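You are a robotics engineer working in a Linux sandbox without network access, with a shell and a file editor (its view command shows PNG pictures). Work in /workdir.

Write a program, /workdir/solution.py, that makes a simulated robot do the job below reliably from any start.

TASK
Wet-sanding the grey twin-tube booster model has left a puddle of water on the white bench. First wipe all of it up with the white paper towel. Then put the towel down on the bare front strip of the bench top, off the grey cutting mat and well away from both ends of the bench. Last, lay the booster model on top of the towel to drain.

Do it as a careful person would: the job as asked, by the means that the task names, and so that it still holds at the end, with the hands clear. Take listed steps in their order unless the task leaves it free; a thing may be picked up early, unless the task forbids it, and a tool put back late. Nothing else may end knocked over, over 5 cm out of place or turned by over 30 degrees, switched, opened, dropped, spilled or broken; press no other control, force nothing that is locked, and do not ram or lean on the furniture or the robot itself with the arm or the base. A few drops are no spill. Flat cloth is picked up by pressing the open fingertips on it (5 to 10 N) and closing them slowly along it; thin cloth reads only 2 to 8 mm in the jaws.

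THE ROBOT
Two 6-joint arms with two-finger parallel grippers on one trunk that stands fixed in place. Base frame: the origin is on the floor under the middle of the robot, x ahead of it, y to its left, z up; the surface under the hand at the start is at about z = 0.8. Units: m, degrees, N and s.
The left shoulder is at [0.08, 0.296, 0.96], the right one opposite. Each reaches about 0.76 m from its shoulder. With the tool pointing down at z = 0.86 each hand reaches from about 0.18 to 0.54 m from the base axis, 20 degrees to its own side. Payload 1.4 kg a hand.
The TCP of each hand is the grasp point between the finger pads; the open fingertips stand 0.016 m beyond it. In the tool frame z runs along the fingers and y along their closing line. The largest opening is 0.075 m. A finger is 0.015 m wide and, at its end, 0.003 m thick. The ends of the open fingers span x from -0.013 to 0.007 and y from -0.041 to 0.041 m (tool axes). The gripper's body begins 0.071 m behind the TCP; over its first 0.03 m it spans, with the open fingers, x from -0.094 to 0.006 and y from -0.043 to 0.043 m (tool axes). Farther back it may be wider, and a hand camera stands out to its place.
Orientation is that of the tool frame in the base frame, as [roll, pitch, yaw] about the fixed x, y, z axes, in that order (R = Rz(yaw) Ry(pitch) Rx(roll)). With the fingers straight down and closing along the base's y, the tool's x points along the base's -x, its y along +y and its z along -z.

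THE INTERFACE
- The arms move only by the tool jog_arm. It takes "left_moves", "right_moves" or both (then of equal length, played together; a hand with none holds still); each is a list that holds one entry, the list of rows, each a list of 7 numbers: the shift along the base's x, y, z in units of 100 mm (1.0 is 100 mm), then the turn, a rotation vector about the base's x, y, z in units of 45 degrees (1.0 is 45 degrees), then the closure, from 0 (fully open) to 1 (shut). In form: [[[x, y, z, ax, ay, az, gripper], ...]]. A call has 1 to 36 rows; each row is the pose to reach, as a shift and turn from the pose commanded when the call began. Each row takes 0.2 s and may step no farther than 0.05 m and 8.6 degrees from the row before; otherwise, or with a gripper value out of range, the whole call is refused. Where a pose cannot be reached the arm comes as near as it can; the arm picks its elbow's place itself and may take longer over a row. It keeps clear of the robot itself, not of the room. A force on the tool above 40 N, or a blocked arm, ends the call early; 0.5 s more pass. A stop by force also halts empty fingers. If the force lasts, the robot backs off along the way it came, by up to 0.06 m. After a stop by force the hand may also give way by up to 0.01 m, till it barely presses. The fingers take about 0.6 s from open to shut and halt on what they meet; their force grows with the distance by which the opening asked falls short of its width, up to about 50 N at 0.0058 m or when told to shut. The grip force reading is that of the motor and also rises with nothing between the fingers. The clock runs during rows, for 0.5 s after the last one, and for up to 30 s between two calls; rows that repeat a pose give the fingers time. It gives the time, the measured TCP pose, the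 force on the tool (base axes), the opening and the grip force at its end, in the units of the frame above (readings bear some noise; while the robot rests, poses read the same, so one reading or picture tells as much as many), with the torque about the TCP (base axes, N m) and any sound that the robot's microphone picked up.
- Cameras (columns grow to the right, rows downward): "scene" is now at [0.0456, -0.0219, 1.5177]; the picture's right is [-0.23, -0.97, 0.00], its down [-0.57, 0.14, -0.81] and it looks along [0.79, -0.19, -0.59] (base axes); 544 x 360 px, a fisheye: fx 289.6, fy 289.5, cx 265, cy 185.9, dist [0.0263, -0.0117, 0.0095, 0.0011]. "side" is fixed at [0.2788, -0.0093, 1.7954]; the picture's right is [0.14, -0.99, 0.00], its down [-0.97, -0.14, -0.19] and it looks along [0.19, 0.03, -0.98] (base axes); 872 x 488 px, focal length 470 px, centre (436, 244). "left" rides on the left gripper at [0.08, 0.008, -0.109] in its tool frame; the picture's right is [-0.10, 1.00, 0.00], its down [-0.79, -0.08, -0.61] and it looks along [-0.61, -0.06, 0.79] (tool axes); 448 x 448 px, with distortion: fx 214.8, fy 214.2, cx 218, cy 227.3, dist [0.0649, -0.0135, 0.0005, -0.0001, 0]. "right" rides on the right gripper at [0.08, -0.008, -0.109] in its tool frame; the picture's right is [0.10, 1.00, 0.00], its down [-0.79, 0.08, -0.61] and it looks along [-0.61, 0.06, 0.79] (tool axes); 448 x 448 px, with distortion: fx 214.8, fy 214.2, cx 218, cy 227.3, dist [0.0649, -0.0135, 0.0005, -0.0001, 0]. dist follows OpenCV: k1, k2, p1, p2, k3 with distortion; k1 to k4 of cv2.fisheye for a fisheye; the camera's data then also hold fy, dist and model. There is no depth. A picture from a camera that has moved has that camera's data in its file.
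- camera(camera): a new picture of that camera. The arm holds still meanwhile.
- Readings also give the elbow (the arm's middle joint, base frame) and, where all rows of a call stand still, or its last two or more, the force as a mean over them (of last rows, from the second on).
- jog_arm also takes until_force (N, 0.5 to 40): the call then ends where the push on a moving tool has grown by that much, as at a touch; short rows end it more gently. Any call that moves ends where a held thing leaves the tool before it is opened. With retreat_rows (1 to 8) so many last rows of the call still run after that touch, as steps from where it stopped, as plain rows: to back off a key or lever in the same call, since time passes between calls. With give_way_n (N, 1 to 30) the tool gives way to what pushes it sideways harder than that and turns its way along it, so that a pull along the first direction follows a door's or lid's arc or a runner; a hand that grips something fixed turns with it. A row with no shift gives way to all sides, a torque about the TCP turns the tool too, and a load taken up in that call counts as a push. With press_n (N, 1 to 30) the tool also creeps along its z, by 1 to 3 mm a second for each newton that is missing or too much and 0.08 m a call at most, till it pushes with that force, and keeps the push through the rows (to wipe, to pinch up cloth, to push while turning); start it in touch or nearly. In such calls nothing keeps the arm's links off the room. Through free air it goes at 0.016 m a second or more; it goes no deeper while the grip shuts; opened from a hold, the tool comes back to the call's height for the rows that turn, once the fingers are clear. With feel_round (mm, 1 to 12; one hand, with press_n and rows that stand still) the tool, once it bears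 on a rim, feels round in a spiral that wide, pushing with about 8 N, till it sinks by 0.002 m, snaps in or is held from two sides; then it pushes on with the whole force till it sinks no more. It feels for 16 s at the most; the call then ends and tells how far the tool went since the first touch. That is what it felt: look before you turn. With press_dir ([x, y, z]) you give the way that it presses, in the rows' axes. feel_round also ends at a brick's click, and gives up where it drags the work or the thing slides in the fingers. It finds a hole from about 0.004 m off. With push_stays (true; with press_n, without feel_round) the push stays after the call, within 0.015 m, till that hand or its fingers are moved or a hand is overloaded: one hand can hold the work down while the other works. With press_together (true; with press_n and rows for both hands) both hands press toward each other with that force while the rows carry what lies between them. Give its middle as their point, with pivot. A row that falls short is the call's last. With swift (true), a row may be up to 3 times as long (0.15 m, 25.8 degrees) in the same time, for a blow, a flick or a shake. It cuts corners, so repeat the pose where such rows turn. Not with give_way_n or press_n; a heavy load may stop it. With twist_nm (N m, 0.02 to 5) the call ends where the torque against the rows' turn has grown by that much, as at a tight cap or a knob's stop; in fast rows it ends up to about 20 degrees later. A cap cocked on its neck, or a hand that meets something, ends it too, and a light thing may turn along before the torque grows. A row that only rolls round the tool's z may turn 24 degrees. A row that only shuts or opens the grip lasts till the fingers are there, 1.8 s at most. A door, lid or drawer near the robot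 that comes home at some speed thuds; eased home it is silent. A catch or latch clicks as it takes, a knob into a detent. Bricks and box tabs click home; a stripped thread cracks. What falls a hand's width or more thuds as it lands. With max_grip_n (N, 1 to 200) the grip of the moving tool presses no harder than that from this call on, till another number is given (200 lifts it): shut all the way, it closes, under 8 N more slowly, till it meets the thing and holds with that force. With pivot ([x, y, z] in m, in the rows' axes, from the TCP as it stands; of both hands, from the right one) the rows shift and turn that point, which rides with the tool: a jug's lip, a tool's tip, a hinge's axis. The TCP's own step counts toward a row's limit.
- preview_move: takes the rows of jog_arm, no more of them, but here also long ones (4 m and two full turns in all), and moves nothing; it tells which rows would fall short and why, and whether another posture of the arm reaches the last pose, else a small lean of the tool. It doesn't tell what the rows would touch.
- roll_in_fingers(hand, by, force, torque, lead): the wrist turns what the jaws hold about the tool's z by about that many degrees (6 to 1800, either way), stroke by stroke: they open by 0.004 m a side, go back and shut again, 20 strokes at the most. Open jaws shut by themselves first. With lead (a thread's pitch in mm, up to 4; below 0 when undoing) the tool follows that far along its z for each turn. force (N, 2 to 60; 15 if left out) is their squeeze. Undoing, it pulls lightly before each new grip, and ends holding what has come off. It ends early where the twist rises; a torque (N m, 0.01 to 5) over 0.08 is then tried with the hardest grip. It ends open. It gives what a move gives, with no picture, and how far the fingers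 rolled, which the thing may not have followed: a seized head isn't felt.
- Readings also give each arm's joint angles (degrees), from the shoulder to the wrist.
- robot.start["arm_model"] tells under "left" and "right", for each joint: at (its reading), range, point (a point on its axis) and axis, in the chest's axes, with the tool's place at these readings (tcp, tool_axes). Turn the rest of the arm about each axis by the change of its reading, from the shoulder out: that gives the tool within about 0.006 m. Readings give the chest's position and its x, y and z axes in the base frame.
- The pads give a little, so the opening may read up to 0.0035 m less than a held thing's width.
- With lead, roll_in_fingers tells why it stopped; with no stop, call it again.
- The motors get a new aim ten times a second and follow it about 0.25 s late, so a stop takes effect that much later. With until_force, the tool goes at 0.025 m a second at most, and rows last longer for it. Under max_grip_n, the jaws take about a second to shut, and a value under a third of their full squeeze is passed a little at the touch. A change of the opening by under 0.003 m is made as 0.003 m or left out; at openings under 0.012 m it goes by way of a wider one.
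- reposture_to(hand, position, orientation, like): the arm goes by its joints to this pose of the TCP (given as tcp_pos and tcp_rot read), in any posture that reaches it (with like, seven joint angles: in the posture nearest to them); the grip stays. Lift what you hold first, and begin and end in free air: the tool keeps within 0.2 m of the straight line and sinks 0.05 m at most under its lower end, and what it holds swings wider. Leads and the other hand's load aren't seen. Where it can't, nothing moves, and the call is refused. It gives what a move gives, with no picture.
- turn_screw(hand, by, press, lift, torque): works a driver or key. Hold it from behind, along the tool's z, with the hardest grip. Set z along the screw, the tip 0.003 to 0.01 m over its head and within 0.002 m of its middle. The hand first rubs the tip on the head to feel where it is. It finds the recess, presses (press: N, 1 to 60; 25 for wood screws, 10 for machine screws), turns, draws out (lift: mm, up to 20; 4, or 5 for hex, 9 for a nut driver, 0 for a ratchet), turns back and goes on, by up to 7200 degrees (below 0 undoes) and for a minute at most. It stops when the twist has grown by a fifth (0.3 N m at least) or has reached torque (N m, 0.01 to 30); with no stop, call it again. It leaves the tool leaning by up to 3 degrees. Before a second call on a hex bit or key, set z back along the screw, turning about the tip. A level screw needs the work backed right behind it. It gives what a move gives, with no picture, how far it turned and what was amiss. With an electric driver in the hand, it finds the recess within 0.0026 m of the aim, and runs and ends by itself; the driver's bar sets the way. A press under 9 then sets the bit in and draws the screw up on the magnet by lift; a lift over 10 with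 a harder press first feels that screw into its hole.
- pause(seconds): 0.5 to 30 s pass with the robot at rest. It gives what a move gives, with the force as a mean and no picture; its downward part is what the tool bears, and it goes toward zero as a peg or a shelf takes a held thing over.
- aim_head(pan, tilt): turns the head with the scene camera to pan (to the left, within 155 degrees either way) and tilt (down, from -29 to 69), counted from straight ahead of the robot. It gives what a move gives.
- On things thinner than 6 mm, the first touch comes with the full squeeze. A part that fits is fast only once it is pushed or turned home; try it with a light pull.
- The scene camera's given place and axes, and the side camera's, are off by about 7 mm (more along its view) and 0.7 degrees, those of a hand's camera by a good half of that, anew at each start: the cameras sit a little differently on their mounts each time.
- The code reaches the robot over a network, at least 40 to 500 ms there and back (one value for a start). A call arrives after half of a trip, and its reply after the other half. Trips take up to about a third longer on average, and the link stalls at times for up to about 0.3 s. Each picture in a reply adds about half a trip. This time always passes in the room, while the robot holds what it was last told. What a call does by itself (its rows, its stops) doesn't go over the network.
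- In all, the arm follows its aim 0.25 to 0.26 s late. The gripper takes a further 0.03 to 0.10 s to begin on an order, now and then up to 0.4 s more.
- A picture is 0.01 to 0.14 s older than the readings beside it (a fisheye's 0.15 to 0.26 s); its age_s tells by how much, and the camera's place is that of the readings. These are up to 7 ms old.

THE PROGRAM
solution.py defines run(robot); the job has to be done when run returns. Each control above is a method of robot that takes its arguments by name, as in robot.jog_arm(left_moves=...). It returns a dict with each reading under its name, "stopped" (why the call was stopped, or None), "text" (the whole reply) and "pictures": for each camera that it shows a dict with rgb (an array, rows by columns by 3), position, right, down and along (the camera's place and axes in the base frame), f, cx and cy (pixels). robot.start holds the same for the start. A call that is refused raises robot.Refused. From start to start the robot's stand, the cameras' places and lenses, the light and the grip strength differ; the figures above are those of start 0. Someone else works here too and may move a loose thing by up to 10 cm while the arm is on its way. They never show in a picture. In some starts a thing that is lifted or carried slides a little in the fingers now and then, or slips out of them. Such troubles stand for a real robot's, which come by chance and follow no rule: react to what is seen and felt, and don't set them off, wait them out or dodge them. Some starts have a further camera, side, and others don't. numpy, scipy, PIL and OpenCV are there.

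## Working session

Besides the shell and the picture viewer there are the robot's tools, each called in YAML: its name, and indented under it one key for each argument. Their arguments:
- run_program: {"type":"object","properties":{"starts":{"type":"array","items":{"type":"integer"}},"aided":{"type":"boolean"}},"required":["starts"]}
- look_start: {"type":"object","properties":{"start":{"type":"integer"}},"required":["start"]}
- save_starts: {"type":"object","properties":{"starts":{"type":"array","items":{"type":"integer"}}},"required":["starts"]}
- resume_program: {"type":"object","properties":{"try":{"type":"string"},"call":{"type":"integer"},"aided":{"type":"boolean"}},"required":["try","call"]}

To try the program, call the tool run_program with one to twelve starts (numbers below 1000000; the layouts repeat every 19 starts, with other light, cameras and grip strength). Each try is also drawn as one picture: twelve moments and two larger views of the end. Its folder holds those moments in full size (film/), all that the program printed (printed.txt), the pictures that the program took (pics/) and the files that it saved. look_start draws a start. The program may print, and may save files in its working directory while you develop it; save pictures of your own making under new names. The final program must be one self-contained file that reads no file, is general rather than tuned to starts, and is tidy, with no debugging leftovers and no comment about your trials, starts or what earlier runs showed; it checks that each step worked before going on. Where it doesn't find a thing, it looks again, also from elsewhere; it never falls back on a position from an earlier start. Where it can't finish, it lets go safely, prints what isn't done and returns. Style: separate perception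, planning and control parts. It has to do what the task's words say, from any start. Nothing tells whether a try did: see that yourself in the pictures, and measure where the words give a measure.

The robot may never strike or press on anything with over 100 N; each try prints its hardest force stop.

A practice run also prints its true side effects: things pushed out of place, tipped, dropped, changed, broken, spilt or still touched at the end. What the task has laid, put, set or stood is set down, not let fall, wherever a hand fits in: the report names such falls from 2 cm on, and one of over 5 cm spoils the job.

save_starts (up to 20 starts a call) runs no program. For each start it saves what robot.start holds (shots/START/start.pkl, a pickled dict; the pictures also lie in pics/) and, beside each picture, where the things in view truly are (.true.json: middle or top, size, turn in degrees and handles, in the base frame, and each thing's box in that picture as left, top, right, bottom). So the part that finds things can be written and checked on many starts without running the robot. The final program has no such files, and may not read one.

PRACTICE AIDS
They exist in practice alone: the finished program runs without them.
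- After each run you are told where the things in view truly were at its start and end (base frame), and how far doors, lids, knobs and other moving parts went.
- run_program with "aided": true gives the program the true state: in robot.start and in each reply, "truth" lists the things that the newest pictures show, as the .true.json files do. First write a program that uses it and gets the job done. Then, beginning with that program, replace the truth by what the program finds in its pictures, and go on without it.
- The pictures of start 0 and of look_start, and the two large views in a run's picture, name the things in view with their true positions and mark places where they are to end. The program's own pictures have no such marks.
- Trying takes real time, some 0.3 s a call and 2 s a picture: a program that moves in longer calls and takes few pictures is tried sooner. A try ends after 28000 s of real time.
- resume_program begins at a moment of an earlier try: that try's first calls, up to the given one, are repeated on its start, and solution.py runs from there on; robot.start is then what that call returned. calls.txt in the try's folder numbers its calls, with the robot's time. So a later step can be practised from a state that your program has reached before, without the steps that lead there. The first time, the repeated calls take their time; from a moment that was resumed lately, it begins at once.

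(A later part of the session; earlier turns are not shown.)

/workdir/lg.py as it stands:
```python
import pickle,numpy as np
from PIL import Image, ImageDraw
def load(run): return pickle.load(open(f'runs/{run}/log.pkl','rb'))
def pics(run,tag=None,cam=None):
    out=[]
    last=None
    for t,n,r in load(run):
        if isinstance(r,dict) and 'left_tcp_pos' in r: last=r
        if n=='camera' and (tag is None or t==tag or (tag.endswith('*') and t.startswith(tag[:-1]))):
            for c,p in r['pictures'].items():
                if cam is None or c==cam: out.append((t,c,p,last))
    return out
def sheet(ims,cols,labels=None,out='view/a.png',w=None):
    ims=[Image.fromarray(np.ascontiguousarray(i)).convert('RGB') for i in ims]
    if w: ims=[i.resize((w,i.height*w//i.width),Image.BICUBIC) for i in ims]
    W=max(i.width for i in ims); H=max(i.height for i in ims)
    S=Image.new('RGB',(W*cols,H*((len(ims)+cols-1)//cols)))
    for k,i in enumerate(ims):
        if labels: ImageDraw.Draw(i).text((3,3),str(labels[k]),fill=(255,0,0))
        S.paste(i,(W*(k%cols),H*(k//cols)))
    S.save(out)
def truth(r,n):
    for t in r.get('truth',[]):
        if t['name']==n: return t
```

View /workdir/view/a.png

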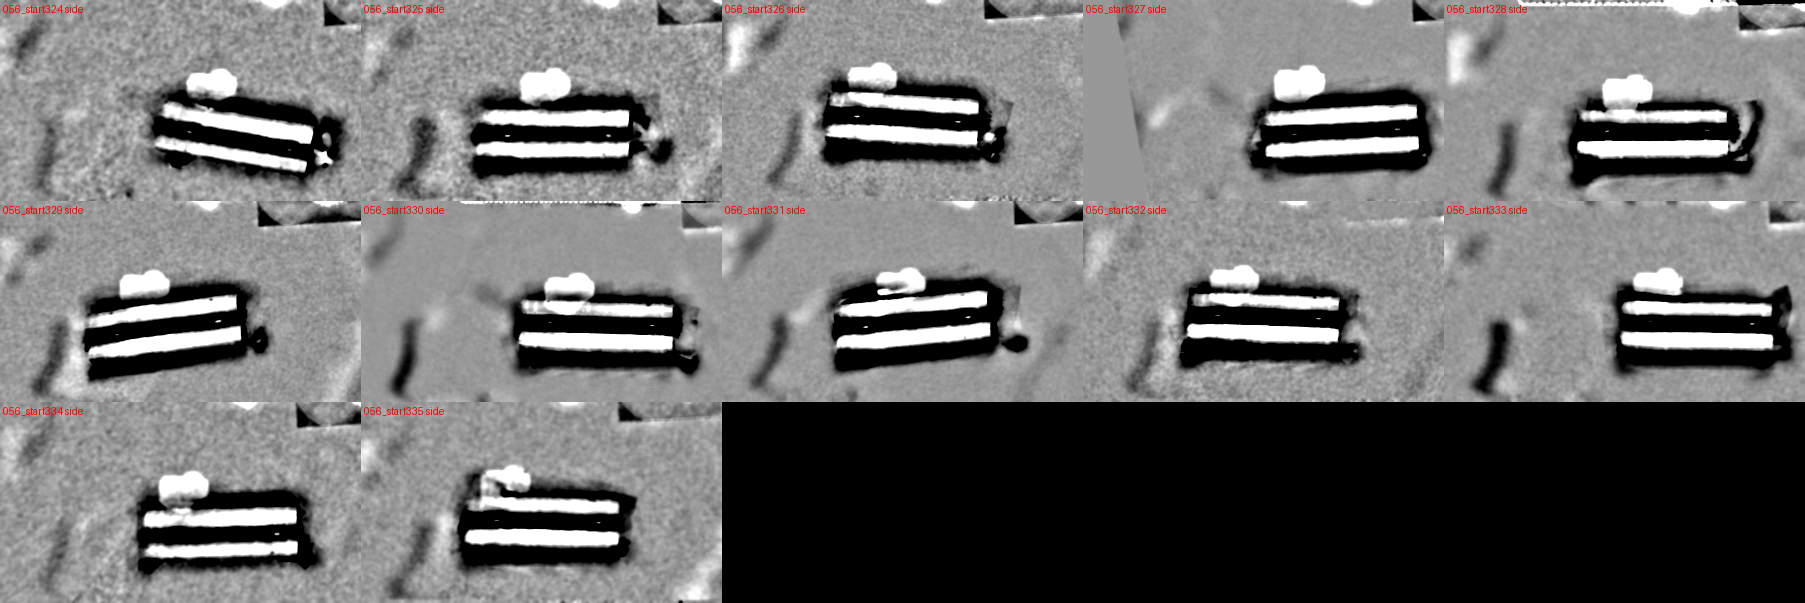

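```bash
cd /workdir && python3 - <<'E'
import glob,os,numpy as np
from PIL import Image
from lg import sheet
ims=[];lab=[]
def seq(d): return sorted(glob.glob(d+'/pics/*.png'))
for d in sorted(glob.glob('runs/056_start*')):
    L=[f for f in seq(d) if 'left' in f]
    ims.append(np.array(Image.open(L[4]).convert('RGB').crop((0,0,448,330)))); lab.append(d[-3:]+' '+os.path.basename(L[4]))
L=[f for f in seq('runs/056_start324') if 'left' in f]
ims.append(np.array(Image.open(L[5]).convert('RGB').crop((0,0,448,330)))); lab.append('324 '+os.path.basename(L[5]))
S=[f for f in seq('runs/056_start333') if 'side' in f]
for f in S[-3:]:
    ims.append(np.array(Image.open(f).convert('RGB').crop((212,70,660,400)))); lab.append('333 '+os.path.basename(f))
sheet(ims,4,lab)
E
```

```text
(no output)
```

View /workdir/view/a.png

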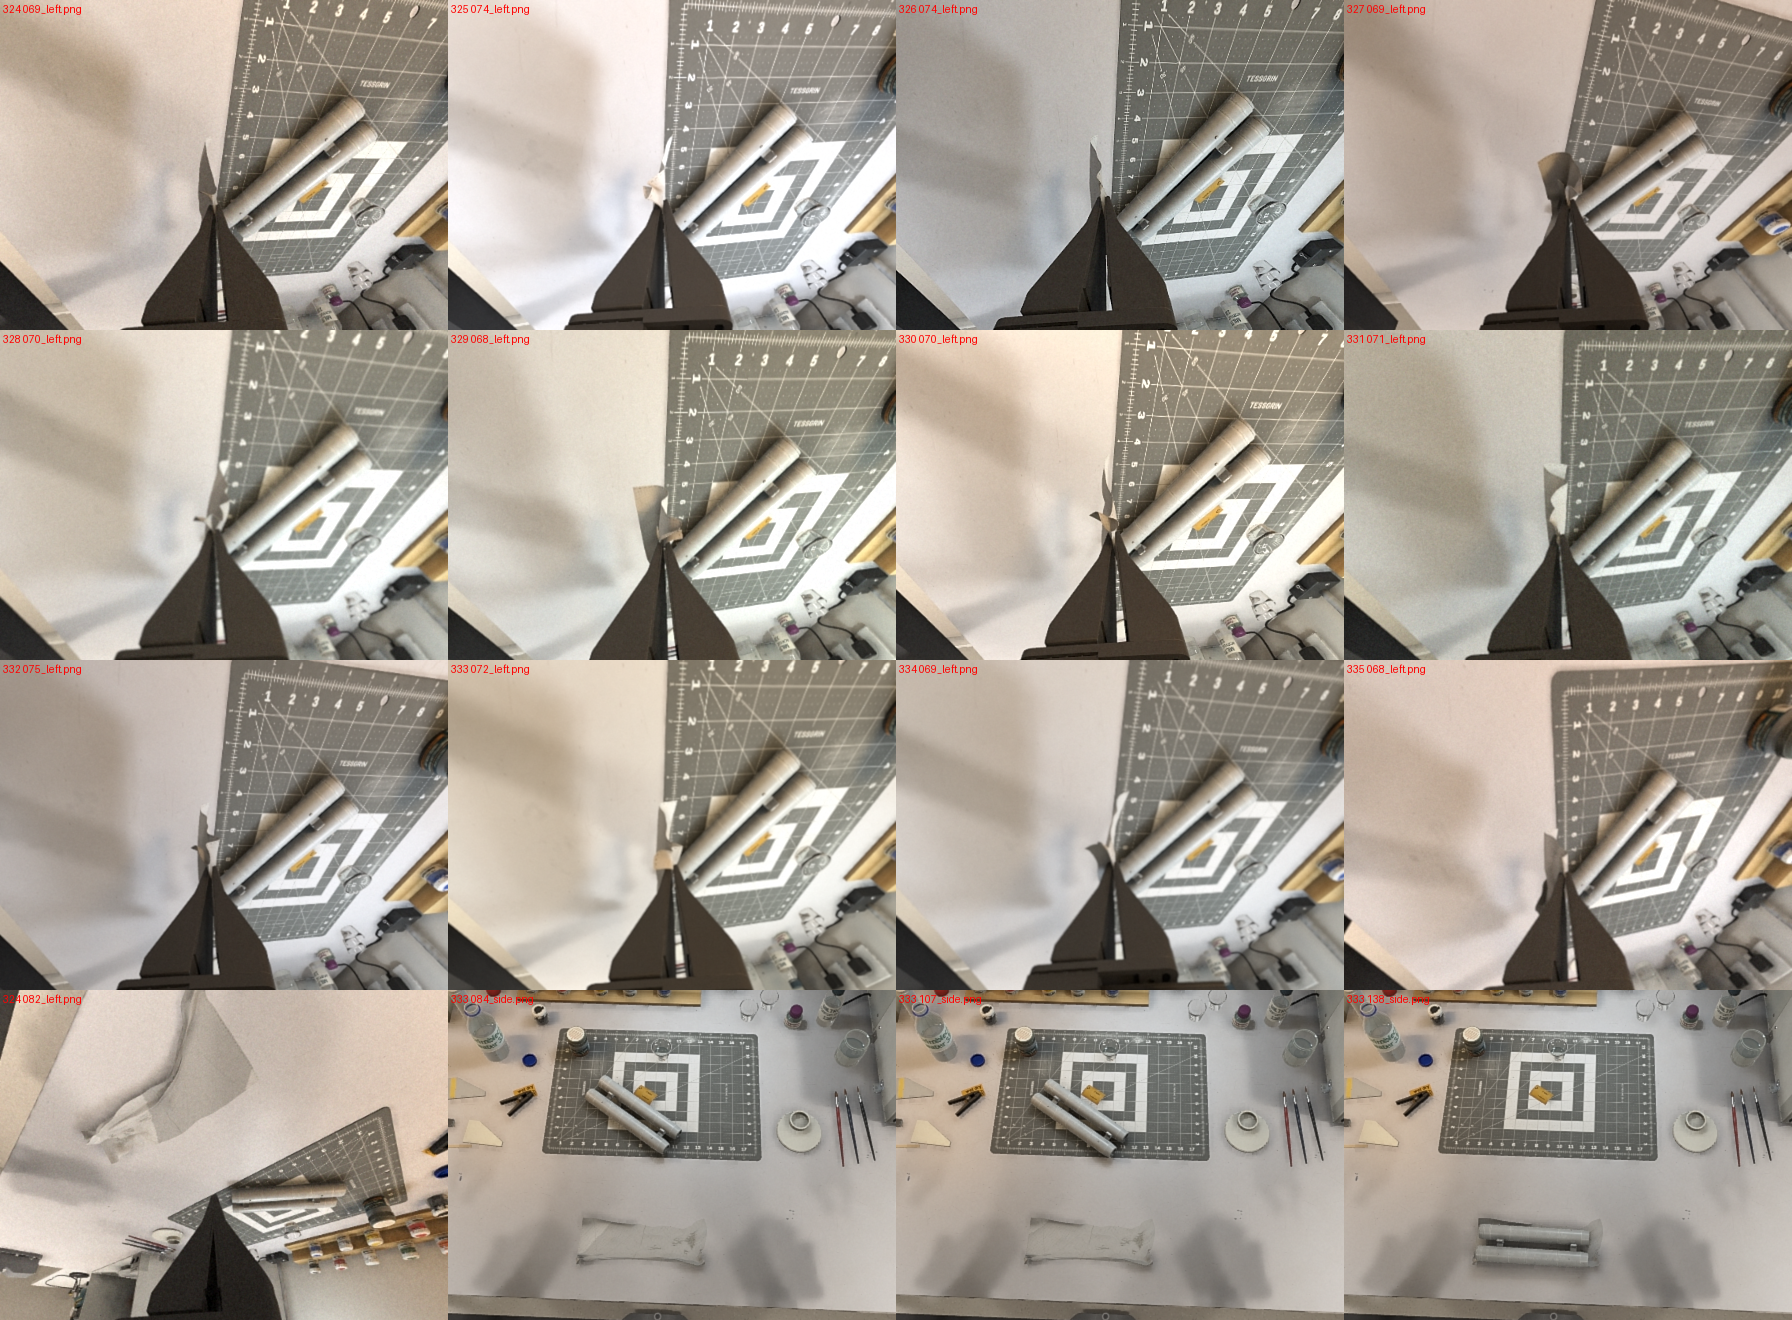

